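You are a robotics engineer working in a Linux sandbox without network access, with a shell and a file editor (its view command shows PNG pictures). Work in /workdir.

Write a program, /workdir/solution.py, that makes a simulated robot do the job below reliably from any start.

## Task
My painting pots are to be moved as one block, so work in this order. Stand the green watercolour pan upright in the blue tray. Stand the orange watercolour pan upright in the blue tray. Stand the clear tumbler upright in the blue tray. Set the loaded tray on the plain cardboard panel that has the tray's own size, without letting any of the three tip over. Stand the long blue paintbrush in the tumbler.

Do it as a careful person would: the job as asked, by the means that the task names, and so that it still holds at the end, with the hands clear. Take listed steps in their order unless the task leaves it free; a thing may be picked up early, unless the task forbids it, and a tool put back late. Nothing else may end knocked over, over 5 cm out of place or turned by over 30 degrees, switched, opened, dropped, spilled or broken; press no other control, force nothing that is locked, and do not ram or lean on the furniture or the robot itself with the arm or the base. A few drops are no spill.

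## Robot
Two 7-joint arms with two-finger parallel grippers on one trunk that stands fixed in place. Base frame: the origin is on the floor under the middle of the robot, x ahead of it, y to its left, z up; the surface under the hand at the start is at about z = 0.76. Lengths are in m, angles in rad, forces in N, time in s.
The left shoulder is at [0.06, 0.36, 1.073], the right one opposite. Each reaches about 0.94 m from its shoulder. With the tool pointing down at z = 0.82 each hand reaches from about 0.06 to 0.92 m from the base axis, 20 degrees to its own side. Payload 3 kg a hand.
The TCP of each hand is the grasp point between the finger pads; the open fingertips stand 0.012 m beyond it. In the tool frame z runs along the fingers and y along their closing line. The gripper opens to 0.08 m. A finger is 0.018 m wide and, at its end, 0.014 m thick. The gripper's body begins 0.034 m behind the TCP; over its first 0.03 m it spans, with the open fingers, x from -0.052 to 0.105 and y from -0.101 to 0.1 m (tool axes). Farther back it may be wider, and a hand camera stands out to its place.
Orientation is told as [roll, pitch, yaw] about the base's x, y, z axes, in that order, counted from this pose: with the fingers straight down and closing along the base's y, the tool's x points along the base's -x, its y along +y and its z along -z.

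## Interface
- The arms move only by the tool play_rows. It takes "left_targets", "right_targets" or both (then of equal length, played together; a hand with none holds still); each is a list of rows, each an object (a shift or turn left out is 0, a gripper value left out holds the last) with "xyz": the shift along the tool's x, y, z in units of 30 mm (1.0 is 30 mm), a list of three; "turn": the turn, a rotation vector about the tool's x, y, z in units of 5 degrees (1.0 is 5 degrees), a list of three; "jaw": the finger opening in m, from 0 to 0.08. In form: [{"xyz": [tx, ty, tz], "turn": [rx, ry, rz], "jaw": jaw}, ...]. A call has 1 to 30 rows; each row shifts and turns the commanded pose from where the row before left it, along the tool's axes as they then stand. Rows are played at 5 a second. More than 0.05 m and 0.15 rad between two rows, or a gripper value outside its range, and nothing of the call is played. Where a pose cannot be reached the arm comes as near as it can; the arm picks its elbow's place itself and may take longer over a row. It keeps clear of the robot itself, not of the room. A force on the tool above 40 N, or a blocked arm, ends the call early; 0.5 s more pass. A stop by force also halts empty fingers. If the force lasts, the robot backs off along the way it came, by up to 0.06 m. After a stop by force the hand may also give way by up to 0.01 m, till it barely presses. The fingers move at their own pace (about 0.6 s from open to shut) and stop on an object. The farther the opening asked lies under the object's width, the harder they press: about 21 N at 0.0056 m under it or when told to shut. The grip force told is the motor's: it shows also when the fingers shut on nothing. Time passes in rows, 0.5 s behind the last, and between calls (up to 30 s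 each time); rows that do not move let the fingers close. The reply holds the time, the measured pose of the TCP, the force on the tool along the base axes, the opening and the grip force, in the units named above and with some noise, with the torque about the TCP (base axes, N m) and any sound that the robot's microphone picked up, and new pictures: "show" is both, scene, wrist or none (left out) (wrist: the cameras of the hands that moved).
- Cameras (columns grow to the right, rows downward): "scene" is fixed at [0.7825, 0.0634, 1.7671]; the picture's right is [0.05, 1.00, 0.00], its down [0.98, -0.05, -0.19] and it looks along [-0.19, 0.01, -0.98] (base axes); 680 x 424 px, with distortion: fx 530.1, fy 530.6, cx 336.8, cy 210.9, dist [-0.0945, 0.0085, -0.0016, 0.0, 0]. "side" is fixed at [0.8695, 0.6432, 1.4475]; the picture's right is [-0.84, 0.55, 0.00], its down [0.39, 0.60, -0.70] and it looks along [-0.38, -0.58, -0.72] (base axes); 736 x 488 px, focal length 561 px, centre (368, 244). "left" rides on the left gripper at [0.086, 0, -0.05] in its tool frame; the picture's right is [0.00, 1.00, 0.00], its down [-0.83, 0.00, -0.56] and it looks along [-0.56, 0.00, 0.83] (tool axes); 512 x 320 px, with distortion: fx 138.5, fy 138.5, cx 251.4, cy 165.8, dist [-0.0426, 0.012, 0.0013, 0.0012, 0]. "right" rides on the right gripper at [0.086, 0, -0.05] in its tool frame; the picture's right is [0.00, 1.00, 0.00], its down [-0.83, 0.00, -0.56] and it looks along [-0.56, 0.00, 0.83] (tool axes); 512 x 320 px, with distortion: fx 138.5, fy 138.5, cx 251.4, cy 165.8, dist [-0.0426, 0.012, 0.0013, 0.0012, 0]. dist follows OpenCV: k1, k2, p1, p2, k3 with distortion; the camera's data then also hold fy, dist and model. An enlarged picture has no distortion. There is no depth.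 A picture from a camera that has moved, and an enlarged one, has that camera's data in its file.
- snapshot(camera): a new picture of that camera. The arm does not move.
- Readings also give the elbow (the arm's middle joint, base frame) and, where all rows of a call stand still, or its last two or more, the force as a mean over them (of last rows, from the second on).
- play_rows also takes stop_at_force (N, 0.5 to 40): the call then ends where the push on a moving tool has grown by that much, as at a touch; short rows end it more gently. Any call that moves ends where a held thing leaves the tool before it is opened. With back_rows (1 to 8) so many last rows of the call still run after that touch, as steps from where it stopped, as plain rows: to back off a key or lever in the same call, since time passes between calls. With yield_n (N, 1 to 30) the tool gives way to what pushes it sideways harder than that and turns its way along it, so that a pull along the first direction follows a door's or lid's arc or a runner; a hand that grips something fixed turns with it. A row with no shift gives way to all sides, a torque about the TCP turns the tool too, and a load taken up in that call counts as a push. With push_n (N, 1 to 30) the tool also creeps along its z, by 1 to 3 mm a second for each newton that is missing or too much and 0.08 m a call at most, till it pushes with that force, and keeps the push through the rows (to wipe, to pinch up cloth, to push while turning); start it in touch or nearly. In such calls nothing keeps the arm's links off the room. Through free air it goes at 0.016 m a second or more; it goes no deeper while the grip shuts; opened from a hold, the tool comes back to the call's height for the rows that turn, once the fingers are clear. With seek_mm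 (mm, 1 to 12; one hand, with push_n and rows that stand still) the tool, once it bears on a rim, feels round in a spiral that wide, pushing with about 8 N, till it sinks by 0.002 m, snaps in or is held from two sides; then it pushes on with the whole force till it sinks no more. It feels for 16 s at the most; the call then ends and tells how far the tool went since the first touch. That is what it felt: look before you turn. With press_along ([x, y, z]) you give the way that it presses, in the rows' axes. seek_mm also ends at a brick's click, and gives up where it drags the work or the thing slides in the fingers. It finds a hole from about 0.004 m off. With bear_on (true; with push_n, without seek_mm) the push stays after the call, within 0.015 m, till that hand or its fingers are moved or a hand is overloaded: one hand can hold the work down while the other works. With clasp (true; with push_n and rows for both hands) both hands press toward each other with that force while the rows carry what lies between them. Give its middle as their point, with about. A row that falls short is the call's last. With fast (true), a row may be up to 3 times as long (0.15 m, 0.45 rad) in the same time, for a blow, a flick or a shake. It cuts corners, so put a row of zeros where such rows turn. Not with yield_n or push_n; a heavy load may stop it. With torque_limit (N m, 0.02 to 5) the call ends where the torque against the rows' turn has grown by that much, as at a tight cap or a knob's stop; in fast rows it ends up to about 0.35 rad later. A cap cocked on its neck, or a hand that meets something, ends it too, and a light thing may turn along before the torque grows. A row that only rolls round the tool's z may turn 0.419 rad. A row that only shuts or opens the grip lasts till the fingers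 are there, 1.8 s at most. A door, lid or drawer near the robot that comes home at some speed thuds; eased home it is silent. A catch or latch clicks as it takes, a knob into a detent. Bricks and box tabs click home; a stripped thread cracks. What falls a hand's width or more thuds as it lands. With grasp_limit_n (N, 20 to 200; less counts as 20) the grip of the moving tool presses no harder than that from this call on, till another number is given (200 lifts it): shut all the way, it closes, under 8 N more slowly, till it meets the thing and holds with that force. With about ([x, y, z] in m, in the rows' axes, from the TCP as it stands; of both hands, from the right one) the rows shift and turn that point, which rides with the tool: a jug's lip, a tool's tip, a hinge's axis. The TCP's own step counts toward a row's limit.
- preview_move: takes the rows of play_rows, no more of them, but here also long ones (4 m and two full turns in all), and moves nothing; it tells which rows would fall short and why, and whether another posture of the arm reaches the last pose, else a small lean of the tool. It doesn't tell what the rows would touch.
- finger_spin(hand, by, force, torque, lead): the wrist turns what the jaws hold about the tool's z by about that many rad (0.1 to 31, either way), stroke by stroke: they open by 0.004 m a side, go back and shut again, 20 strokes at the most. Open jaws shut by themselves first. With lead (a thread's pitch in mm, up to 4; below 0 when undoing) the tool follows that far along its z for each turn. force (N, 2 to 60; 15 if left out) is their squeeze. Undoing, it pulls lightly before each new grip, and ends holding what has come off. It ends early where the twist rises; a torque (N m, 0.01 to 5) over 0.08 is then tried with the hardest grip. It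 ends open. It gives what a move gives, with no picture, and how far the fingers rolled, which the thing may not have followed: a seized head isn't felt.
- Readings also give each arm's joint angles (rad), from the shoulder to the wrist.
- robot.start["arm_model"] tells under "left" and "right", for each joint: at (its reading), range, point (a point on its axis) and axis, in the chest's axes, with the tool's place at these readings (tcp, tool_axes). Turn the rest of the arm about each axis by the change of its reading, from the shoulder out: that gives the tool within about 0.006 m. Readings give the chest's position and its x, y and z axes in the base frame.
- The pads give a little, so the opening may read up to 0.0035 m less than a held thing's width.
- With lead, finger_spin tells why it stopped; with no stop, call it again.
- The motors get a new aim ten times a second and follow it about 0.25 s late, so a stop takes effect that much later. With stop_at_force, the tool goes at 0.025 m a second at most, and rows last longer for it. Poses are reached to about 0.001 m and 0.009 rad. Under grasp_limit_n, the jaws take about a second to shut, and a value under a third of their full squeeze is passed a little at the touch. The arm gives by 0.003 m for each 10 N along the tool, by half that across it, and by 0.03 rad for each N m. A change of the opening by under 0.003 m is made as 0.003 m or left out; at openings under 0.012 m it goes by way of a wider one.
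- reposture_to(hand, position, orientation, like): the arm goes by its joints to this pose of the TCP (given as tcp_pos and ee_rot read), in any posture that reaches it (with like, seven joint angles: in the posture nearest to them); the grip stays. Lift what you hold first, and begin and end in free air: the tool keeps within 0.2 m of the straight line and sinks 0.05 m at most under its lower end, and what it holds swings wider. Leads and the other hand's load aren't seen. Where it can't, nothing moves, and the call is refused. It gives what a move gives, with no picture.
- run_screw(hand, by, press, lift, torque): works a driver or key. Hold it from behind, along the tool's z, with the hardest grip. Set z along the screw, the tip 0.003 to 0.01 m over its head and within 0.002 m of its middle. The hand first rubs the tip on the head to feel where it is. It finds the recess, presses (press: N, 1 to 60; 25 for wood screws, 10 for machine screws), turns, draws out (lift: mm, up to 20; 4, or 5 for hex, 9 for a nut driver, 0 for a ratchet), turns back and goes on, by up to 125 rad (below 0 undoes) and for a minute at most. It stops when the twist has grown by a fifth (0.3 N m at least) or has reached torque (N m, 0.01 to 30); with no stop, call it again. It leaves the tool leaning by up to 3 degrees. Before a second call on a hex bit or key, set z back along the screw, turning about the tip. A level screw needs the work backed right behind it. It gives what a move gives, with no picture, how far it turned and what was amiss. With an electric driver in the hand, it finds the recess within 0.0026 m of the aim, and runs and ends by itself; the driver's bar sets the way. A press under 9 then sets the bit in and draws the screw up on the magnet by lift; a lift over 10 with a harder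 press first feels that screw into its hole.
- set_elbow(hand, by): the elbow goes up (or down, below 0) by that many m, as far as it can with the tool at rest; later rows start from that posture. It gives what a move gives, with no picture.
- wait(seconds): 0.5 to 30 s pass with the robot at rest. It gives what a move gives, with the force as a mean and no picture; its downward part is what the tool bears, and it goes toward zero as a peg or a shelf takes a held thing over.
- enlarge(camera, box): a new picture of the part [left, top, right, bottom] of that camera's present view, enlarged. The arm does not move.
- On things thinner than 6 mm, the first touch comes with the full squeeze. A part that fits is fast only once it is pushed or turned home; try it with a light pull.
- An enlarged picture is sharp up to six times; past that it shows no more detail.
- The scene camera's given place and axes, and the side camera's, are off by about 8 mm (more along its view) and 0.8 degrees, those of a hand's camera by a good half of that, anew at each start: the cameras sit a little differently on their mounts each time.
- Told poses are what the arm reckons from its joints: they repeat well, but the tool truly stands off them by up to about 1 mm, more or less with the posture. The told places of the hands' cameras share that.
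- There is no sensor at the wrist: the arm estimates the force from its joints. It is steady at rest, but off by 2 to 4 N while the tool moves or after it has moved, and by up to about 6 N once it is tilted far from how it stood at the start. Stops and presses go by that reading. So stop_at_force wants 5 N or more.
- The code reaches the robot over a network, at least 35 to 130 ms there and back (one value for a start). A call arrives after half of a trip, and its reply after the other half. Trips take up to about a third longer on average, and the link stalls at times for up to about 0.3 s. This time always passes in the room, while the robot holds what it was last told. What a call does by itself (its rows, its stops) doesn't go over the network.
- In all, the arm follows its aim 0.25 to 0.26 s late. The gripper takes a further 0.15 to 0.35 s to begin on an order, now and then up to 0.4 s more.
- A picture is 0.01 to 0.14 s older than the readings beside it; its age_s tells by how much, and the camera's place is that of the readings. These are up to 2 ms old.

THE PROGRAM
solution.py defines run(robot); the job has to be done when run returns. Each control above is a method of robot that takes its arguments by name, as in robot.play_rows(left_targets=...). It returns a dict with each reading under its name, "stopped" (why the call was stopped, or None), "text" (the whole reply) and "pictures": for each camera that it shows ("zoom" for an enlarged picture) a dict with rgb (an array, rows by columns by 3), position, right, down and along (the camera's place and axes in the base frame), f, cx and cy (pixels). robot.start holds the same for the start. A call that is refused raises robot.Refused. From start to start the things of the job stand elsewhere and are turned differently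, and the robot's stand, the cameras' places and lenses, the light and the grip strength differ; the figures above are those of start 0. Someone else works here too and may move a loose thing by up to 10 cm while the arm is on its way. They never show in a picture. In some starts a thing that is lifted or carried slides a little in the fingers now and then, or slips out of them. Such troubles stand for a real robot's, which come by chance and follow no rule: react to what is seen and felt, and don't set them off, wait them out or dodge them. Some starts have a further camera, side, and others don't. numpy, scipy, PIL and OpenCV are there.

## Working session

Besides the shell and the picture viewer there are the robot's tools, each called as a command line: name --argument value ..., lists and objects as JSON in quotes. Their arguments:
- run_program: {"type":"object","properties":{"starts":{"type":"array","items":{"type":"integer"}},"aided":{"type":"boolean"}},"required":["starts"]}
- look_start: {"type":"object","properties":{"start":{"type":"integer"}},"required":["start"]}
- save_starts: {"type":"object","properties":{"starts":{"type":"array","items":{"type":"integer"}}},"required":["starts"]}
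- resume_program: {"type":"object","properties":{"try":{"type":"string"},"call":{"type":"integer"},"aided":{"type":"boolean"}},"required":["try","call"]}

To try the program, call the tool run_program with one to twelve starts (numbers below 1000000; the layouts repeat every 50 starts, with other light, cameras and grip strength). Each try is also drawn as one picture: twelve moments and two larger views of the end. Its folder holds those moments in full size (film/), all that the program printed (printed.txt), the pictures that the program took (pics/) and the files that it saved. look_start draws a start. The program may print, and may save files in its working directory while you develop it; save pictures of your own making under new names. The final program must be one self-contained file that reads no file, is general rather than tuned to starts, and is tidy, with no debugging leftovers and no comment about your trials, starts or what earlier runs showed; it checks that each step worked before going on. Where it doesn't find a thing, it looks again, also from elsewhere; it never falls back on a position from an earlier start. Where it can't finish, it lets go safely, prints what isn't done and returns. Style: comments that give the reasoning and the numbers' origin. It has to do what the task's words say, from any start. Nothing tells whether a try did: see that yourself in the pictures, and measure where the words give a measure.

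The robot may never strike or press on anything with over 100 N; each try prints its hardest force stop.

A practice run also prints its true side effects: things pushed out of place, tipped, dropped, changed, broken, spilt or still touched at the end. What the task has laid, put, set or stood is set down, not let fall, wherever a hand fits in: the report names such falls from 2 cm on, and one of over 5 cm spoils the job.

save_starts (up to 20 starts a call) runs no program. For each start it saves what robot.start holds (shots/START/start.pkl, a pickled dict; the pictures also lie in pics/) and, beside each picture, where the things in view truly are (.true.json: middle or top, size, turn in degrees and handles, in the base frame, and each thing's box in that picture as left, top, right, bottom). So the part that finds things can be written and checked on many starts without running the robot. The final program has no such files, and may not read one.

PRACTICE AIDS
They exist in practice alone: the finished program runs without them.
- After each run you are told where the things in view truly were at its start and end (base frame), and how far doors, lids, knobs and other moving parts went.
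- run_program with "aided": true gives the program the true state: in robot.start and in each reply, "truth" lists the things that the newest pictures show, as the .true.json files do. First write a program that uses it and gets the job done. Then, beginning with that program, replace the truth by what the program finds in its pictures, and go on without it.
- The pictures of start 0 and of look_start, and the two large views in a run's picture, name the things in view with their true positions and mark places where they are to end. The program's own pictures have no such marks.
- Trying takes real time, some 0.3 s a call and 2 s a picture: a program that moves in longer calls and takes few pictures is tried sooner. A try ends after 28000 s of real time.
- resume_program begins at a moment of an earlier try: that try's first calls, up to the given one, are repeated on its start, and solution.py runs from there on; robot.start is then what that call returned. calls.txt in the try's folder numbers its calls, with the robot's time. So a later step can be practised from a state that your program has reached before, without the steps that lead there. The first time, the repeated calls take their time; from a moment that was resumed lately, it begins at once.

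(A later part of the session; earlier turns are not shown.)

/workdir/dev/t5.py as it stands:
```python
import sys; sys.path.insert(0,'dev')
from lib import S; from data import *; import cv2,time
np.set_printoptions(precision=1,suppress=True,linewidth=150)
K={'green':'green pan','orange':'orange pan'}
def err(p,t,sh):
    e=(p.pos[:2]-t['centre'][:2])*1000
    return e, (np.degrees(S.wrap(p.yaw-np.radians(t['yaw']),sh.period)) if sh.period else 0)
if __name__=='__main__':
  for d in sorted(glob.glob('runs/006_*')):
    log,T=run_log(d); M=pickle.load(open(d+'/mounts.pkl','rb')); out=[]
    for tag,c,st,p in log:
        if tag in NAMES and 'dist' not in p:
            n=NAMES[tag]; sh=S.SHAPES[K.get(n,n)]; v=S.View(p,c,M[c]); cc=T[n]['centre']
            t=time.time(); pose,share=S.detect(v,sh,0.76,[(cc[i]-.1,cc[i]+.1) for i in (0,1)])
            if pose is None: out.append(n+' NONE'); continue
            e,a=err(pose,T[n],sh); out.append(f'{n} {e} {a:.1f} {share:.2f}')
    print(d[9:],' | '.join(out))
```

```bash
cd /workdir; cat dev/hook.py dev/view.py dev/t8.py dev/t9.py dev/lib.py dev/build.sh dev/mont.py; ls runs; du -sh runs; df -h . | tail -1
```

```text
# ---- DEV HOOK ----
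import pickle, traceback, time, builtins
_LOG=open('dev.txt','w'); _EV=[]; CHEAT=True
def print(*a):
    s=' '.join(str(x) for x in a); _LOG.write(s+'\n'); _LOG.flush()
    if any(w in s for w in('Trouble','Traceback','END','Not done','Done')): _EV.append(s[:400 if 'Traceback' not in s else 3000])
TN={'green watercolour pan':'green pan','orange watercolour pan':'orange pan','tumbler':'tumbler','parts tray':'tray','cardboard panel':'panel','art brush':'brush'}
class Spy:
    def __init__(s,robot):
        s._r=robot; s.start=robot.start; s.Refused=robot.Refused; s.log=[]; s.n=0; s.truth={}; s.job=None; s.last=dict(robot.start); s.sights=[]
        s.take(robot.start)
        for c,p in robot.start['pictures'].items(): s.log.append((0,c,p,dict(s.truth),{k:v for k,v in s.last.items() if k not in('pictures','truth','text')},{}))
    def take(s,rep):
        for t in rep.get('truth') or []:
            if t['name'] in TN and 'centre' in t:
                n=TN[t['name']]; o=s.truth.get(n); s.truth[n]=t
                h=s.job.holding if s.job else None
                if h and h.name==n:
                    tool=s.job.arms.tool(h.hand); loc=tool.inverse()(np.array(t['centre']))*1000
                    print(f"      [{s.n}] held {n}: centre in tool {np.round(loc,1)} yaw {t['yaw']} tilt {t['tilt']} z {t['foot_top_z']}")
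                elif o and (np.linalg.norm(np.subtract(o['centre'],t['centre']))>0.0025 or abs(o['tilt']-t['tilt'])>2):
                    if not(h and h.name=='tray' and n in POTS and t['tilt']<3):
                        print(f"      [{s.n}] truth {n}: {o['centre']} {o['yaw']} -> {t['centre']} {t['yaw']} tilt {t['tilt']}")
    def __getattr__(s,name):
        f=getattr(s._r,name)
        def g(**kw):
            s.n+=1
            rep=f(**kw)
            s.last.update(rep)
            if s.job: s.job.arms.reading.update({k:v for k,v in rep.items()})
            if name=='preview_move' and 'every row' not in rep['text']: print(f"      [{s.n}] preview:",rep['text'][:200])
            if rep.get('stopped'): print(f"      [{s.n}] t={rep.get('clock')} STOPPED:",rep['stopped'],{k:v for k,v in rep.items() if k.endswith(('tcp_pos','_force','gap')) and k[:4]==list(kw)[0][:4]})
            for line in rep['text'].split('\n'):
                if any(w in line for w in('sound','thud','click','heard')): print(f"      [{s.n}] SOUND",line[:150])
            if rep.get('pictures'): s.take(rep)
            for c,p in (rep.get('pictures') or {}).items():
                s.log.append((s.n,kw.get('camera',c),p,dict(s.truth),{k:v for k,v in s.last.items() if k not in('pictures','truth','text')},dict(things={k:(v.pos,v.axes) for k,v in s.job.things.items()},holding=s.job.holding and (s.job.holding.name,s.job.holding.hand,s.job.holding.pose.pos,s.job.holding.pose.axes))))
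            return rep
        return g
def _err(job,name):
    t=job.arms.robot.truth.get(name); p=job.things.get(name)
    if not t or p is None: return ''
    per=SHAPES[name].period
    return f"err {np.round((p.pos[:2]-t['centre'][:2])*1000,1)}"+(f" {np.degrees(wrap(p.yaw-np.radians(t['yaw']),per)):.1f}deg" if per else '')
def _wrap(name,fmt):
    f=getattr(Job,name)
    def g(self,*a,**k):
        r=f(self,*a,**k)
        print(f"   [{self.arms.robot.n}] t={self.arms.reading['clock']} {name}",fmt(self,r,*a,**k)); return r
    setattr(Job,name,g)
_wrap('look',lambda j,r,c,n,*a,**k:f"{c} {n} {r} {_err(j,n) if r else ''}")
_wrap('survey',lambda j,r:{n:_err(j,n) for n in j.things})
_wrap('watch_tray',lambda j,r,*a:_err(j,'tray'))
_wrap('take',lambda j,r,n,*a:f"{n} {r.hand} cost {r.cost:.1f} yaw {r.pick.yaw:.2f},{r.pick.tilt:.2f}->{r.place.yaw:.2f},{r.place.tilt:.2f} gap {j.arms.gap(r.hand)}")
_wrap('follow',lambda j,r,*a,**k:f"at {np.round(j.arms.tool(j.holding.hand).pos,3)} gap {j.arms.gap(j.holding.hand)}")
_wrap('release',lambda j,r,*a,**k:'')
_ch=Job.check_hold
def check_hold(self):
    _ch(self)
    spy=self.arms.robot; n=self.holding.name; t=spy.truth[n]
    if n=='tray':
        self.eyes.zoom_on(self.eyes.fixed[-1],n,self.things[n],0.05); t=spy.truth[n]
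    mid={'tumbler':0.0425,'tray':0.015,'brush':0.005}.get(n,0.009)
    d=self.things[n](mid*UP)-t['centre']; dt=abs(np.degrees(self.things[n].tilt)-t['tilt'])
    if np.linalg.norm(d)>0.003 or dt>2.5: print(f"      [{spy.n}] SLID {n} {np.round(-d*1000,1)} tilt {dt:.0f}")
    if np.linalg.norm(d)>0.008 or dt>8: raise Trouble('slid (truth)')
Job.check_hold=check_hold
_sight=Job.sight
def tpose(job,name):
    t=job.arms.robot.truth.get(name)
    if not t or t['tilt']>6: return None
    return Pose.level(np.array(t['centre'])-{'tumbler':0.0425,'tray':0.015,'brush':0.005,'panel':0.0015}.get(name,0.009)*UP,np.radians(t['yaw']))
def sight(self,camera,name,pose,reach,*a,**k):
    spy=self.arms.robot; n0=spy.n
    r=_sight(self,camera,name,pose,reach,*a,**k)
    if spy.n==n0: return r
    spy.sights.append((spy.n,name,pose.pos,pose.axes,reach))
    t=tpose(self,name)
    if t is None: return r
    if r is None and np.abs(t.pos-pose.pos)[:2].max()<reach:
        print(f"      [{spy.n}] MISS {name} reach {reach}")
        if CHEAT: return Pose.level([*t.pos[:2],self.ground(name,t)],t.yaw)
    elif r is not None and displacement(name,t,r)>0.006:
        print(f"      [{spy.n}] WRONG {name} by {displacement(name,t,r):.4f}")
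    return r
Job.sight=sight
def run(robot):
    spy=Spy(robot); job=Job(spy); spy.job=job; t=time.process_time()
    try: job.run()
    except Exception: print(traceback.format_exc())
    finally:
        pickle.dump((spy.log,job.eyes.mounts),open('log.pkl','wb')); pickle.dump(spy.sights,open('sights.pkl','wb'))
        print('END calls',spy.n,'pics',len(spy.log),'clock',job.arms.reading['clock'],'cpu',round(time.process_time()-t))
        builtins.print('\n'.join(e if len(e)>400 else e[:110] for e in _EV[-6:]))
import sys,pickle,glob; sys.path.insert(0,'/workdir/dev')
from lib import S; from mont import mont; import numpy as np, cv2
def load(run):
    d=glob.glob(f'/workdir/runs/{run}')[0]
    return pickle.load(open(d+'/log.pkl','rb'))
def truth_pose(t,name):
    mid={'tumbler':0.0425,'tray':0.015,'brush':0.005,'panel':0.0015}.get(name,0.009)
    return S.Pose.level(np.array(t['centre'])-[0,0,mid],np.radians(t['yaw']))
def views(run):
    log,m=load(run)
    return {e[0] if e[0] else e[1]:(S.View(e[2],e[1],m[e[1]]),e) for e in log}
def draw(v,poses,scale=1,col=(0,255,0)):
    im=np.ascontiguousarray(v.rgb[...,::-1].astype(np.uint8))
    for n,p in poses.items():
        for u in v.project(p(S.SHAPES[n].outline(p.inverse()(v.pos))[0])):
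            if abs(u).max()<2000: cv2.circle(im,(int(round(u[0])),int(round(u[1]))),0,col,-1)
    return im
if __name__=='__main__':
    ims=[]; cache={}
    for a in sys.argv[2:]:
        run,ks=a.split(':'); V=cache.setdefault(run,views(run))
        for k in ks.split(','):
            v,e=V[int(k) if k.isdigit() else k]
            im=draw(v,{n:S.Pose(*p) for n,p in e[5].get('things',{}).items()})
            cv2.putText(im,f'{run[-7:]}:{k} {v.camera}',(4,14),0,0.5,(255,255,0),1); ims.append(im)
    mont(ims,int(sys.argv[1]),512)
# replay of sight calls with the fit started at the true pose: shares per kind
import sys; sys.path.insert(0,'dev')
from view import *; import os
def cases(pat,names=None):
    for d in sorted(glob.glob('runs/'+pat)):
        if not os.path.exists(d+'/sights.pkl'): continue
        V=views(d[5:])
        for n,name,pos,axes,reach in pickle.load(open(d+'/sights.pkl','rb')):
            if names and name not in names: continue
            v,e=V[n]; t=e[3].get(name)
            if t and t['tilt']<6 and np.abs(np.array(t['centre'][:2])-pos[:2]).max()<reach:
                yield d[5:],n,name,v,e,S.Pose(pos,axes),reach,truth_pose(t,name)
if __name__=='__main__':
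    names=sys.argv[2].split(','); out=[]
    for d,n,name,v,e,pose,reach,t in cases(sys.argv[1],names):
        if np.linalg.norm(v.pos-t.pos)>0.3: continue
        sh=S.SHAPES[name]; f,share=S.fit(v,sh,t,S.FINE)
        out.append((share,sh.has_colour(v,f),d,n,S.displacement(name,t,f),v,f,name,reach))
    out.sort(key=lambda o:o[0]-(not o[1])*0.3)
    print(len(out),'quantiles',np.round(np.quantile([o[0] for o in out],[0,.05,.1,.25,.5]),2),'err',np.round(np.quantile([o[4]*1000 for o in out],[.5,.9,.97,1]),1))
    ims=[]
    for o in out[:9]:
        im=draw(o[5],{})
        loc,found,ac,clear=S.trace_edges(o[5],S.SHAPES[o[7]],o[6],0.002)
        for u,c in zip(found,clear):
            if abs(u).max()<2000: cv2.circle(im,(int(u[0]),int(u[1])),1,(0,255,0) if c else (255,0,255),-1)
        cv2.putText(im,f'{o[2][-7:]}:{o[3]} {o[0]:.2f} {o[1]} {o[4]*1000:.1f} r{o[8]}',(4,14),0,0.5,(255,255,0),1); ims.append(im)
    mont(ims,3,512)
import sys; sys.path.insert(0,'dev')
from t8 import *
sh=S.SHAPES['tray']; R=[]
for d,n,name,v,e,pose,reach,t in cases('010_*',['tray']):
    if np.linalg.norm(v.pos-t.pos)>0.25: continue
    f,_=S.fit(v,sh,t,S.FINE); f=t
    loc,found,ac,clear=S.trace_edges(v,sh,f,0.003)
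    eye=f.inverse()(v.pos); nor=sh.outline(eye)[1]
    P=f(loc); N=nor@f.axes.T
    px=v.project(P); dpx=np.sum((v.project(P+1e-4*N)-px)*ac,-1)/1e-4
    off=np.sum((found-px)*ac,-1)/dpx   # outward horizontal offset
    ang=np.degrees(np.arctan2(np.sum((eye-loc)*nor,-1),(eye-loc)[:,2]))
    for o,a,c,k in zip(off,ang,clear,nor): 
        if c: R.append((a,o*1000,abs(k[0])))
R=np.array(R)
for lo in range(-70,60,10):
    m=(R[:,0]>=lo)&(R[:,0]<lo+10)
    if m.sum()>20: print(lo,m.sum(),np.round(np.quantile(R[m,1],[.25,.5,.75]),2), np.round([np.median(R[m&(R[:,2]==k),1]) if (m&(R[:,2]==k)).any() else 0 for k in (0,1)],2))
import glob,types,sys
S=types.ModuleType('S')
for f in sorted(glob.glob('/workdir/src/*.py')): exec(compile(open(f).read(),f,'exec'),S.__dict__)
#!/bin/bash
cd /workdir
cat src/*.py > solution.py
[ "$1" = final ] || cat dev/hook.py >> solution.py
python3 -c "import ast;ast.parse(open('/workdir/solution.py').read())" && wc solution.py
import sys, cv2, numpy as np
def mont(ims,cols,w=None,out='/workdir/dev/v.png'):
    ims=[cv2.imread(i) if isinstance(i,str) else i for i in ims]
    if w: ims=[cv2.resize(i,(w,int(i.shape[0]*w/i.shape[1])),interpolation=cv2.INTER_AREA if w<i.shape[1] else cv2.INTER_CUBIC) for i in ims]
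    H=max(i.shape[0] for i in ims); W=max(i.shape[1] for i in ims)
    rows=(len(ims)+cols-1)//cols
    M=np.zeros((rows*H,cols*W,3),np.uint8)
    for k,i in enumerate(ims):
        if i.ndim==2: i=cv2.cvtColor(i,cv2.COLOR_GRAY2BGR)
        M[k//cols*H:k//cols*H+i.shape[0],k%cols*W:k%cols*W+i.shape[1]]=i
    cv2.imwrite(out,M)
if __name__=='__main__':
    mont(sys.argv[3:],int(sys.argv[1]),int(sys.argv[2]))
003_start0
004_start0
005_start22
006_start1
006_start12
006_start26
006_start4
006_start7
006_start9
007_start2
008_start2
009_start2
009_start3
009_start4
009_start5
010_start10
010_start11
010_start12
010_start3
010_start4
010_start5
010_start6
010_start7
010_start8
010_start9
1.5G	runs
/dev/vda        252G  3.0G   79G   4% /
```

```bash
cd /workdir; cat dev/t7.py dev/t6.py; cat runs/010_start11/dev.txt; ls runs/010_start11 runs/010_start11/pics | head -30
```

```text
import sys; sys.path.insert(0,'dev')
from lib import S; from data import *; import time
K={'green':'green pan','orange':'orange pan'}
def things_of(T):
    return {K.get(n,n):S.Pose.level([t['centre'][0],t['centre'][1],0.76],np.radians(t['yaw'])) for n,t in T.items()}
PAN={9:(0.688,-0.287,96),12:(0.708,-0.469,-136),26:(0.619,-0.43,-66),11:(0.58,-0.35,30)}
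def start_things(i):
    _,T=start_pics(i); th=things_of(T)
    if 'panel' not in th: x,y,a=PAN[i]; th['panel']=S.Pose.level([x,y,0.76],np.radians(a))
    return th
if __name__=='__main__':
    t=time.time()
    for g,s,p in S.layouts(())[::4]: print(round(g,1),{k:np.round(v*1000,1).tolist() for k,v in s.items()},np.round(p,4))
    print(time.time()-t)
    for i in range(30):
        th=start_things(i); t=time.time(); c,b=S.loading_plan(th,[]); t1=time.time()-t
        msg=''
        if b:
            st=dict(th,**{p:S.slot_pose(th['tray'],b[p]) for p in S.POTS})
            w=S.transfers('tray',st,S.panel_goals(th['panel']))[0]
            st=S.after_move(st,'tray',w.goal)
            B=S.transfers('brush',st,S.brush_goals(st['tumbler']))
            msg=f'tray {w.hand} {w.cost:.1f} yaw {w.pick.yaw:.1f}->{w.place.yaw:.1f} | brush '+(f'{B[0].hand} {B[0].cost:.1f} {B[0].pick.yaw:.1f},{B[0].pick.tilt:.1f}->{B[0].place.yaw:.1f},{B[0].place.tilt:.2f}' if B else 'NONE')
        print(i,round(c,1),b and [np.round(v*1000).astype(int).tolist() for v in b.values()],round(t1,1),msg,round(time.time()-t-t1,1))
import sys; sys.path.insert(0,'dev')
from t5 import *
from collections import Counter
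from multiprocessing import Pool
cv2.setNumThreads(1)
def job(a):
    kind,i=a; out=[]
    if kind=='s':
        pics,T=start_pics(i); views=[(f'{i}{c}',c,S.View(p,c,np.zeros(6))) for c,p in pics.items()]
    else:
        log,T=run_log(i); M=pickle.load(open(i+'/mounts.pkl','rb'))
        views=[(f'{i[14:]}:{k}{c}',tag+('w' if c!='scene' else ''),S.View(p,c,M[c])) for k,(tag,c,st,p) in enumerate(log) if tag in('cal','park','mid')]
    for tag,c,v in views:
        for n in ('green','orange','tumbler','tray','panel','brush'):
            if n not in T: continue
            sh=S.SHAPES[K.get(n,n)]; t=time.time(); pose,share=S.detect(v,sh,0.76); dt=time.time()-t
            if pose is None: out.append((tag,c,n,'none',0,dt)); continue
            e,a=err(pose,T[n],sh)
            ok=np.linalg.norm(e)<(45 if kind=='s' else 6) and abs(a)<5
            out.append((tag,c,n,'ok' if ok else f'BAD {pose.pos[:2]*1000} e{e} a{a:.0f}',share,dt))
    return out
if __name__=='__main__':
    res=sum(Pool(2).map(job,[('s',i) for i in range(30)]+[('r',d) for d in sorted(glob.glob('runs/006_*'))]),[])
    pickle.dump(res,open('dev/t6.pkl','wb'))
    for n in ('green','orange','tumbler','tray','panel','brush'):
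        print(n,'time %.2f'%np.mean([r[5] for r in res if r[2]==n]),{c:'%d/%d'%(sum(r[3]=='ok' for r in res if r[2]==n and r[1]==c),sum(1 for r in res if r[2]==n and r[1]==c)) for c in ('scene','side','left','right','park','mid','calw')})
    for r in res:
        if r[3].startswith('BAD'): print(r[0],r[2],r[3],round(r[4],2))
agreeing {'left': 1999, 'right': 2826, 'scene': 1099, 'side': 1013}
   [14] t=29.6 survey {'tray': 'err [-0.3 -1.1] 0.5deg', 'panel': 'err [0.8 1.7] 0.5deg', 'brush': 'err [1.7 0.3] -1.5deg', 'green pan': 'err [ 0.  -1.3]', 'orange pan': 'err [ 0.2 -0.9]', 'tumbler': 'err [1.5 0. ]'}
Now standing the green pan in the tray
   [17] t=60.4 look left green pan True err [-0.  -0.8]
      [24] held green pan: centre in tool [-0.4  0.2  9.5] yaw -86.0 tilt 0 z [0.76, 0.778]
      [26] held green pan: centre in tool [-0.1 -0.4  9.1] yaw -86.0 tilt 0 z [0.786, 0.804]
   [26] t=69.7 follow at [0.533 0.368 0.804] gap 0.042
   [26] t=69.7 take green pan left cost 3.0 yaw 0.21,-0.00->0.13,0.00 gap 0.042
      [30] held green pan: centre in tool [-0.2  0.2  9.5] yaw -91.0 tilt 0 z [0.799, 0.817]
   [30] t=74.8 follow at [0.556 0.112 0.818] gap 0.042
      [31] held green pan: centre in tool [-0.2  0.2  9.5] yaw -91.0 tilt 0 z [0.799, 0.817]
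      [32] held green pan: centre in tool [-0.2  0.2  9.5] yaw -91.0 tilt 0 z [0.799, 0.817]
      [32] MISS tray reach 0.015
   [32] t=74.8 look left tray True err [0. 0.] 0.0deg
   [32] t=74.8 watch_tray err [0. 0.] 0.0deg
   [39] t=84.1 release 
      [40] truth green pan: [0.556, 0.112, 0.808] -91.0 -> [0.557, 0.113, 0.773] -91.0 tilt 0
   [40] t=84.1 look left tray True err [ 0.6 -0.1] 0.4deg
   [41] t=84.1 look left green pan True err [-0.1  0.2]
Now standing the orange pan in the tray
   [43] t=88.7 look left orange pan True err [ 0.2 -0.5]
      [50] held orange pan: centre in tool [-0.1  0.5 10.1] yaw -87.0 tilt 0 z [0.76, 0.778]
      [52] held orange pan: centre in tool [0.2 0.4 9.3] yaw -87.0 tilt 0 z [0.784, 0.803]
   [52] t=97.8 follow at [0.58  0.253 0.803] gap 0.042
   [52] t=97.8 take orange pan left cost 1.0 yaw -1.05,-0.00->-1.13,0.00 gap 0.042
      [55] held orange pan: centre in tool [0.1 0.1 8.9] yaw -92.0 tilt 0 z [0.799, 0.817]
   [55] t=101.2 follow at [0.6   0.093 0.817] gap 0.042
      [56] held orange pan: centre in tool [0.1 0.1 8.9] yaw -92.0 tilt 0 z [0.799, 0.817]
      [57] held orange pan: centre in tool [0.1 0.1 8.9] yaw -92.0 tilt 0 z [0.799, 0.817]
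      [57] MISS tray reach 0.015
   [57] t=101.2 look left tray True err [0. 0.] 0.0deg
   [57] t=101.2 watch_tray err [0. 0.] 0.0deg
   [62] t=108.5 release 
      [63] truth orange pan: [0.6, 0.093, 0.808] -92.0 -> [0.599, 0.093, 0.773] -92.0 tilt 0
   [63] t=108.5 look left tray True err [-0.3 -0.3] 0.5deg
   [64] t=108.5 look left orange pan True err [0.3 0. ]
Now standing the tumbler in the tray
   [66] t=111.6 look left tumbler True err [-0.8  0.2]
      [73] held tumbler: centre in tool [-0.9  0.3 24.8] yaw 137.0 tilt 0 z [0.76, 0.845]
      [75] held tumbler: centre in tool [-0.8  0.3 23.9] yaw 137.0 tilt 0 z [0.801, 0.886]
   [75] t=120.0 follow at [ 0.481 -0.134  0.868] gap 0.0629
   [75] t=120.0 take tumbler left cost 0.0 yaw -0.84,-0.00->-0.92,0.00 gap 0.0629
      [77] held tumbler: centre in tool [-0.9  0.7 24.3] yaw 132.0 tilt 0 z [0.802, 0.888]
   [77] t=124.3 follow at [0.638 0.132 0.869] gap 0.0629
      [78] held tumbler: centre in tool [-0.3 -0.1 24.3] yaw 132.0 tilt 0 z [0.802, 0.888]
   [78] t=124.3 watch_tray err [ 0.7 -0.3] -0.2deg
   [83] t=131.3 release 
      [84] truth tumbler: [0.638, 0.132, 0.845] 132.0 -> [0.64, 0.132, 0.806] 132.0 tilt 0
   [84] t=131.3 look left tray True err [ 0.3 -0.6] -0.1deg
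   [85] t=131.3 look left tumbler True err [-0.6 -0.4]
Now setting the tray on the panel
   [88] t=137.9 look right panel True err [0.7 0.7] 0.3deg
   [91] t=147.1 look right tray True err [0.9 1.3] 0.3deg
      [98] held tray: centre in tool [ 1.7 48.5  9. ] yaw -173.0 tilt 0 z [0.76, 0.79]
      [99] held tray: centre in tool [ 1.7 48.5  9. ] yaw -173.0 tilt 0 z [0.76, 0.79]
      [101] held tray: centre in tool [ 1.5 48.4  8.8] yaw -173.0 tilt 0 z [0.775, 0.805]
      [102] held tray: centre in tool [ 1.5 48.4  8.8] yaw -173.0 tilt 0 z [0.775, 0.805]
   [102] t=156.7 follow at [0.592 0.163 0.797] gap 0.0026
   [102] t=156.7 take tray right cost 5.6 yaw 3.27,0.42->-0.38,0.42 gap 0.0026
      [104] held tray: centre in tool [ 2.  48.4  9. ] yaw 153.0 tilt 0 z [0.777, 0.808]
      [105] held tray: centre in tool [ 2.  48.4  9. ] yaw 153.0 tilt 0 z [0.777, 0.808]
   [105] t=160.6 follow at [0.591 0.06  0.8  ] gap 0.0026
      [107] held tray: centre in tool [ 2.  48.5  9.4] yaw 118.0 tilt 0 z [0.779, 0.81]
      [108] held tray: centre in tool [ 2.  48.5  9.4] yaw 118.0 tilt 0 z [0.779, 0.81]
   [108] t=164.5 follow at [ 0.588 -0.044  0.802] gap 0.0026
      [111] held tray: centre in tool [ 2.1 49.5  9.5] yaw 83.0 tilt 1 z [0.777, 0.809]
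      [112] held tray: centre in tool [ 2.1 49.5  9.5] yaw 83.0 tilt 1 z [0.777, 0.809]
   [112] t=169.1 follow at [ 0.588 -0.146  0.801] gap 0.0026
      [114] held tray: centre in tool [ 2.3 48.9  9.6] yaw 48.0 tilt 0 z [0.778, 0.809]
      [115] held tray: centre in tool [ 2.3 48.9  9.6] yaw 48.0 tilt 0 z [0.778, 0.809]
   [115] t=172.9 follow at [ 0.586 -0.251  0.801] gap 0.0026
      [117] held tray: centre in tool [ 2.  48.9  9.2] yaw 13.0 tilt 0 z [0.777, 0.808]
      [118] held tray: centre in tool [ 2.9 49.1  9.6] yaw 13.0 tilt 0 z [0.777, 0.808]
   [118] t=176.8 follow at [ 0.584 -0.354  0.8  ] gap 0.0026
      [120] held tray: centre in tool [ 2.2 48.3  8.9] yaw -22.0 tilt 1 z [0.777, 0.809]
      [121] held tray: centre in tool [ 2.2 48.3  8.9] yaw -22.0 tilt 1 z [0.777, 0.809]
   [121] t=180.7 follow at [ 0.582 -0.457  0.8  ] gap 0.0026
   [126] t=187.1 release 
      [127] truth green pan: [0.636, -0.431, 0.791] 60.0 -> [0.636, -0.431, 0.776] 60.0 tilt 0
      [127] truth orange pan: [0.609, -0.393, 0.791] 59.0 -> [0.609, -0.393, 0.776] 59.0 tilt 0
      [127] truth tumbler: [0.555, -0.405, 0.825] -77.0 -> [0.554, -0.406, 0.809] -77.0 tilt 0
      [127] truth tray: [0.595, -0.41, 0.793] -22.0 -> [0.595, -0.41, 0.778] -22.0 tilt 0
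   [127] t=187.1 look right tray True err [-0.   0.6] 0.4deg
   [128] t=187.1 look right green pan True err [0.1 1.2]
      [129] MISS orange pan reach 0.015
   [129] t=187.1 look right orange pan True err [0. 0.]
      [130] MISS tumbler reach 0.015
   [130] t=187.1 look right tumbler True err [0. 0.]
Now standing the brush in the tumbler
   [133] t=197.3 look right brush True err [4.3 1.3] -0.4deg
      [136] WRONG brush by 0.0084
      [139] held brush: centre in tool [-32.7   0.3   8.7] yaw 11.0 tilt 1 z [0.76, 0.77]
      [139] SLID brush [-4.3 -1.3 -0. ] tilt 1
      [141] held brush: centre in tool [-32.5  -0.7   9.5] yaw 10.0 tilt 1 z [0.783, 0.796]
      [141] SLID brush [-4.3 -0.2 -0.8] tilt 0
   [141] t=206.5 follow at [ 0.6   -0.031  0.799] gap 0.0081
   [141] t=206.5 take brush right cost 0.2 yaw 3.33,-0.00->2.36,1.05 gap 0.0081
      [143] truth green pan: [0.636, -0.431, 0.776] 60.0 -> [0.63, -0.444, 0.778] 69.0 tilt 4
      [143] truth orange pan: [0.609, -0.393, 0.776] 59.0 -> [0.597, -0.411, 0.779] 68.0 tilt 4
      [143] truth tumbler: [0.554, -0.406, 0.809] -77.0 -> [0.547, -0.442, 0.81] -73.0 tilt 4
      [143] truth tray: [0.595, -0.41, 0.778] -22.0 -> [0.586, -0.431, 0.78] -12.0 tilt 4
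      [143] held brush: centre in tool [-33.    0.3  13.1] yaw -45.0 tilt 69 z [0.846, 1.06]
      [143] SLID brush [ 0.7 -1.3 -6.3] tilt 9
Trouble: slid (truth)
      [144] held brush: centre in tool [-33.    0.3  13.1] yaw -45.0 tilt 69 z [0.846, 1.06]
      [145] held brush: centre in tool [-33.    0.3  13.1] yaw -45.0 tilt 69 z [0.846, 1.06]
   [149] t=232.2 release 
      [153] truth green pan: [0.63, -0.444, 0.778] 69.0 -> [0.63, -0.444, 0.776] 69.0 tilt 0
      [153] truth orange pan: [0.597, -0.411, 0.779] 68.0 -> [0.597, -0.41, 0.776] 68.0 tilt 0
      [153] truth tumbler: [0.547, -0.442, 0.81] -73.0 -> [0.548, -0.438, 0.809] -73.0 tilt 0
      [153] truth tray: [0.586, -0.431, 0.78] -12.0 -> [0.586, -0.43, 0.778] -12.0 tilt 0
      [153] truth brush: [0.594, -0.447, 0.953] -45.0 -> [0.568, -0.038, 0.765] 11.0 tilt 0
   [153] t=245.5 look left brush True err [2.  0.1] -0.1deg
Now standing the brush in the tumbler
   [156] t=254.7 look right brush True err [0.8 1.3] -0.0deg
      [159] MISS brush reach 0.015
      [162] held brush: centre in tool [ 5.3 -0.1  8.6] yaw 11.0 tilt 4 z [0.76, 0.77]
      [162] SLID brush [-0.8 -0.3 -0. ] tilt 4
      [164] held brush: centre in tool [ 6.1 -0.1  8.4] yaw 11.0 tilt 4 z [0.785, 0.796]
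      [164] SLID brush [-1.6 -0.5  0.2] tilt 4
   [164] t=263.7 follow at [ 0.574 -0.036  0.799] gap 0.0072
   [164] t=263.7 take brush right cost 1.3 yaw 0.19,-0.00->0.52,-1.05 gap 0.0072
      [167] held brush: centre in tool [ 4.9 -0.1  8.3] yaw 31.0 tilt 60 z [0.86, 1.06]
   [167] t=269.9 follow at [ 0.599 -0.38   0.968] gap 0.0072
      [169] held brush: centre in tool [5.3 0.2 8. ] yaw 31.0 tilt 60 z [0.867, 1.067]
      [170] held brush: centre in tool [5.3 0.2 8. ] yaw 31.0 tilt 60 z [0.867, 1.067]
      [171] t=274.7 STOPPED: stopped in row 8 (right hand): the force on the tool changed by as much as was asked; the commanded pose now lies on the row's line, as far along as the tool got {'right_tcp_pos': [0.588, -0.3864, 0.9082], 'right_wrist_force': [-1.4, 2.3, 0.9], 'right_finger_gap': 0.0072, 'right_grip_force': 39.6}
Trouble: the right hand didn't get where it was sent (stopped in row 8 (right hand): the force on the tool changed by as much as was asked; the commanded pose now lies on the row's line, as far along as the tool got)
      [172] held brush: centre in tool [4.7 0.1 8.2] yaw 29.0 tilt 61 z [0.799, 1.0]
      [173] held brush: centre in tool [4.7 0.1 8.2] yaw 29.0 tilt 61 z [0.799, 1.0]
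   [177] t=290.1 release 
      [180] truth brush: [0.592, -0.384, 0.9] 29.0 -> [0.568, -0.036, 0.765] 11.0 tilt 0
   [180] t=298.9 look left brush True err [ 2.  -0.1] 0.1deg
Now standing the brush in the tumbler
   [183] t=308.0 look right brush True err [1.6 0.8] 0.1deg
      [186] WRONG brush by 0.0267
   [188] t=314.6 look right brush True err [1.2 0.7] 0.1deg
      [191] MISS brush reach 0.015
      [194] held brush: centre in tool [29.9 -0.   9. ] yaw 11.0 tilt 3 z [0.76, 0.77]
      [194] SLID brush [-1.2 -0.7 -0. ] tilt 3
      [196] held brush: centre in tool [30.1 -0.4  9.3] yaw 12.0 tilt 3 z [0.784, 0.795]
      [196] SLID brush [-1.4 -1.1 -0.4] tilt 3
   [196] t=323.6 follow at [ 0.596 -0.03   0.798] gap 0.0078
   [196] t=323.6 take brush right cost 1.6 yaw 0.19,-0.00->0.52,-1.05 gap 0.0078
      [199] held brush: centre in tool [27.9  0.1  8.8] yaw 30.0 tilt 60 z [0.86, 1.06]
   [199] t=329.7 follow at [ 0.609 -0.375  0.989] gap 0.0078
      [201] held brush: centre in tool [28.1  0.5  9. ] yaw 30.0 tilt 60 z [0.867, 1.067]
      [202] held brush: centre in tool [28.1  0.5  9. ] yaw 30.0 tilt 60 z [0.867, 1.067]
      [204] held brush: centre in tool [28.2  0.   9.9] yaw 30.0 tilt 62 z [0.778, 0.982]
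      [207] truth brush: [0.587, -0.387, 0.88] 30.0 -> [0.64, -0.324, 0.764] 15.0 tilt 140
END calls 208 pics 92 clock 342.6 cpu 32
runs/010_start11:
calls.txt
dev.txt
film
film.png
log.pkl
pics
printed.txt
sights.pkl
solution.py

runs/010_start11/pics:
000_left.json
000_left.png
000_right.json
000_right.png
000_scene.json
000_scene.png
000_side.json
000_side.png
004_left.json
004_left.png
006_left.json
006_left.png
009_left.json
009_left.png
013_right.json
013_right.png
015_right.json
015_right.png
```

```bash
cd /workdir; python3 dev/view.py 3 010_start11:24,30,31,73,77,78,98,101,127,129,130,136
```

```text
(no output)
```

View /workdir/dev/v.png

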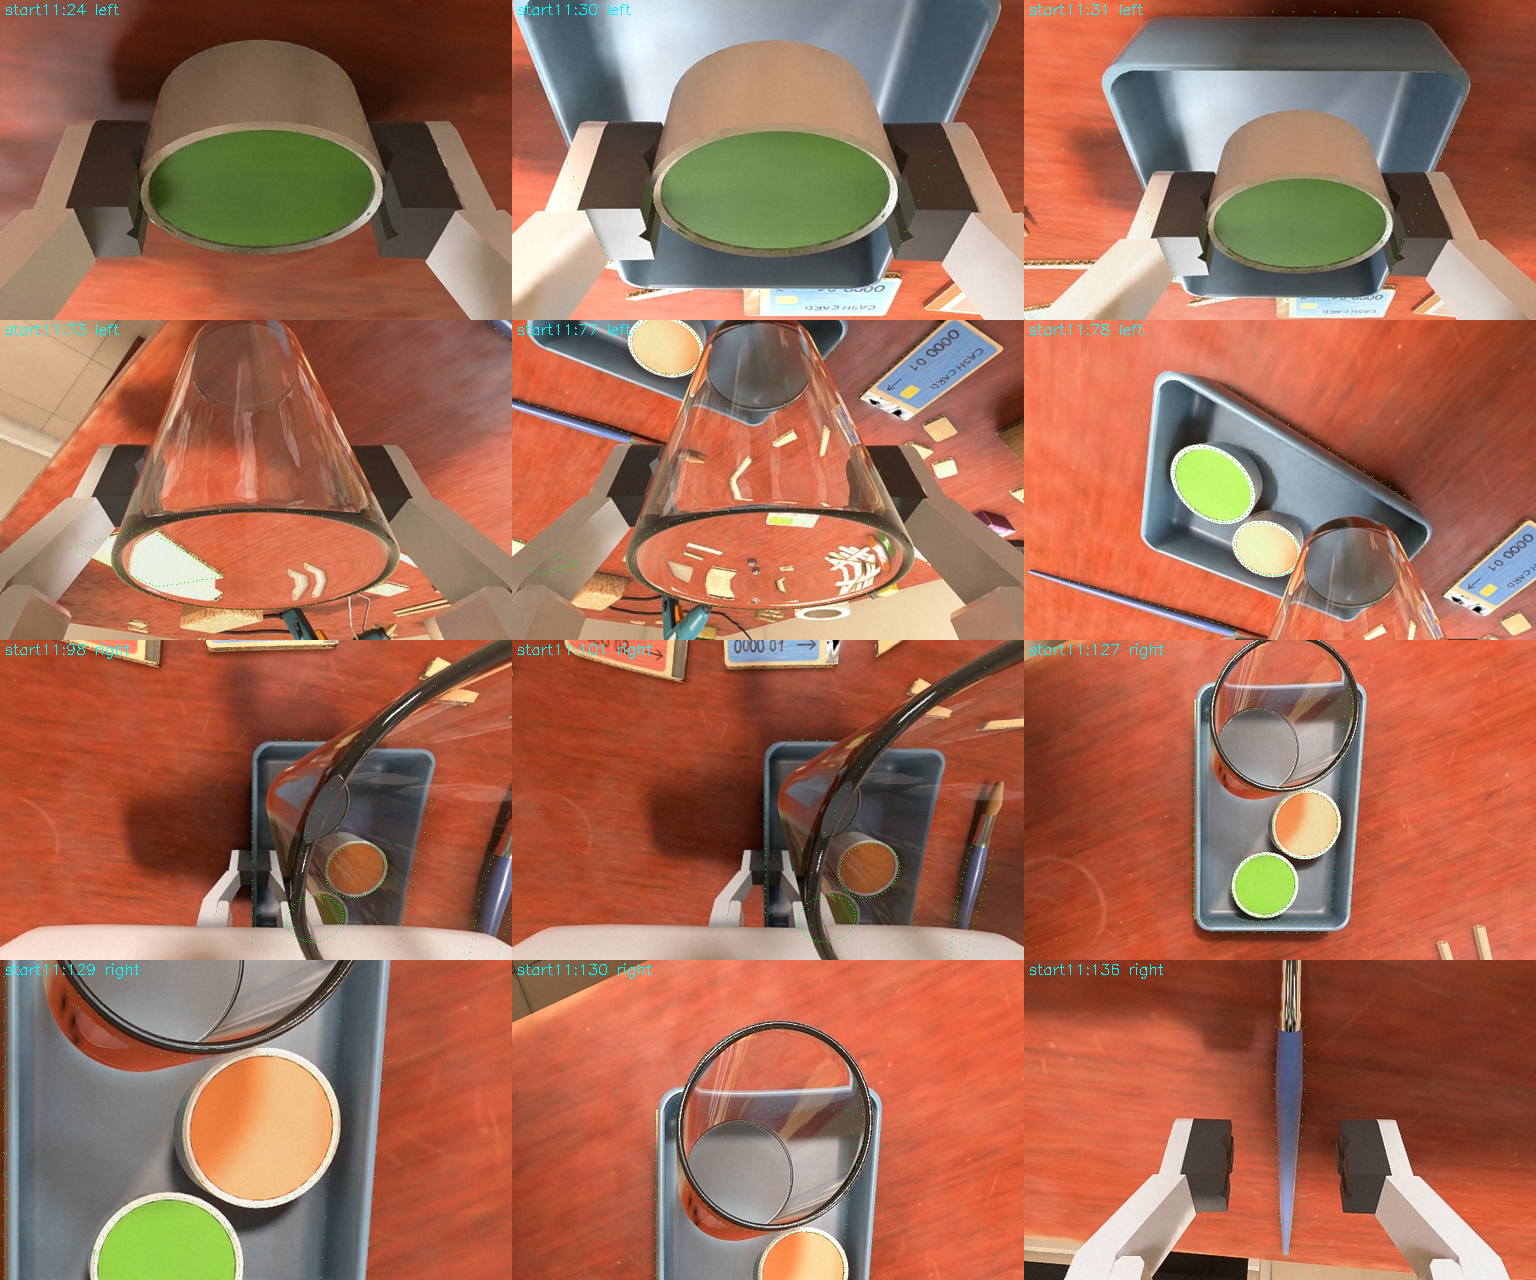

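```bash
cd /workdir; python3 dev/view.py 3 010_start11:139,143,144,162,167,169,194,199,201; cp dev/v.png dev/v1.png; python3 dev/t8.py '0[01][09]_*' 'green pan,orange pan'
```

```text
96 quantiles [0.92 1.   1.   1.   1.  ] err [0.7 1.4 1.6 2.1]
```

View /workdir/dev/v1.png

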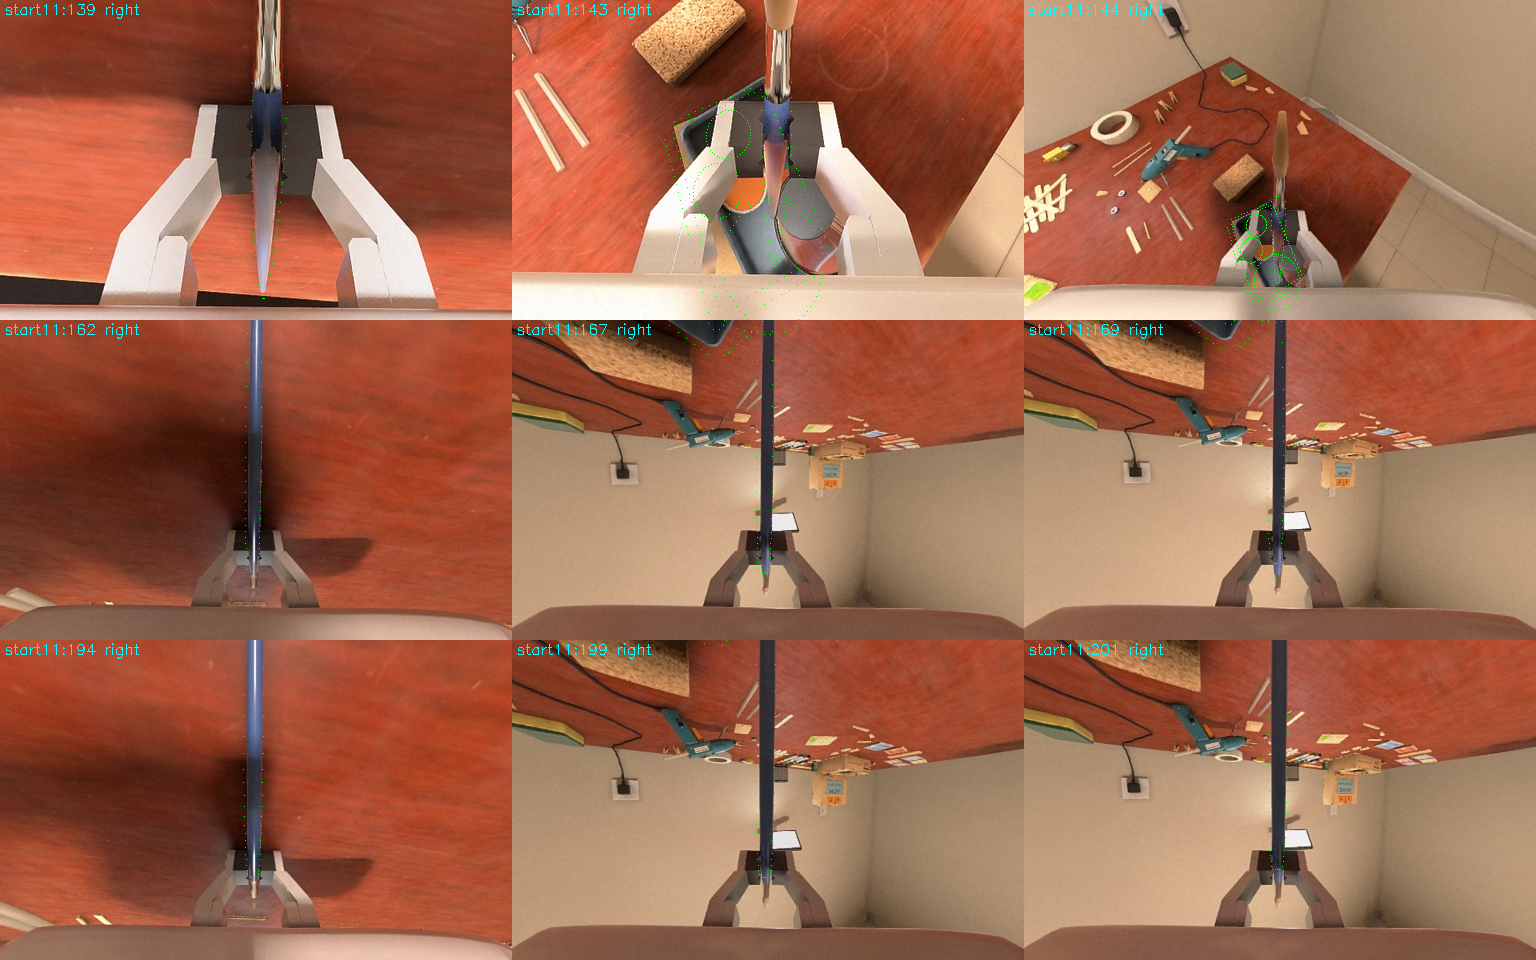

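View /workdir/dev/v.png

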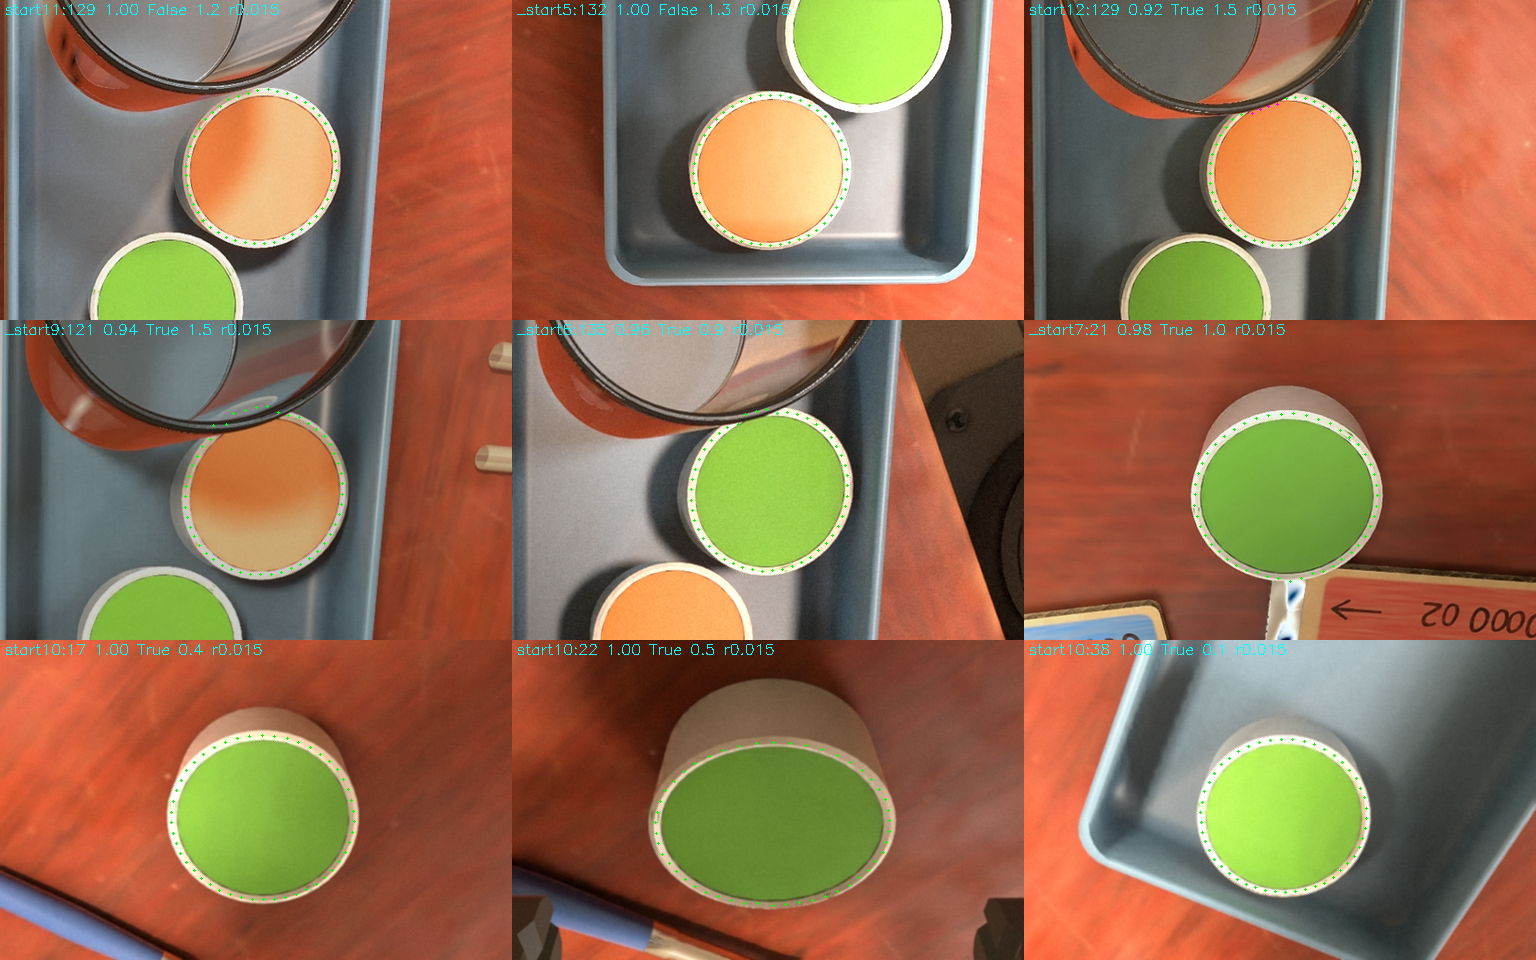

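```bash
cd /workdir; grep -n "look\|Trouble" runs/009_start5/dev.txt | head -20; python3 dev/t8.py '010_*' 'panel'; cp dev/v.png dev/v1.png; python3 dev/t8.py '010_*' 'tumbler'
```

```text
10 quantiles [0.5  0.64 0.77 0.99 1.  ] err [1.3 2.7 2.8 2.9]
44 quantiles [0.44 0.53 0.66 0.77 0.89] err [1.  1.7 2.2 2.3]grep: runs/009_start5/dev.txt: No such file or directory
```

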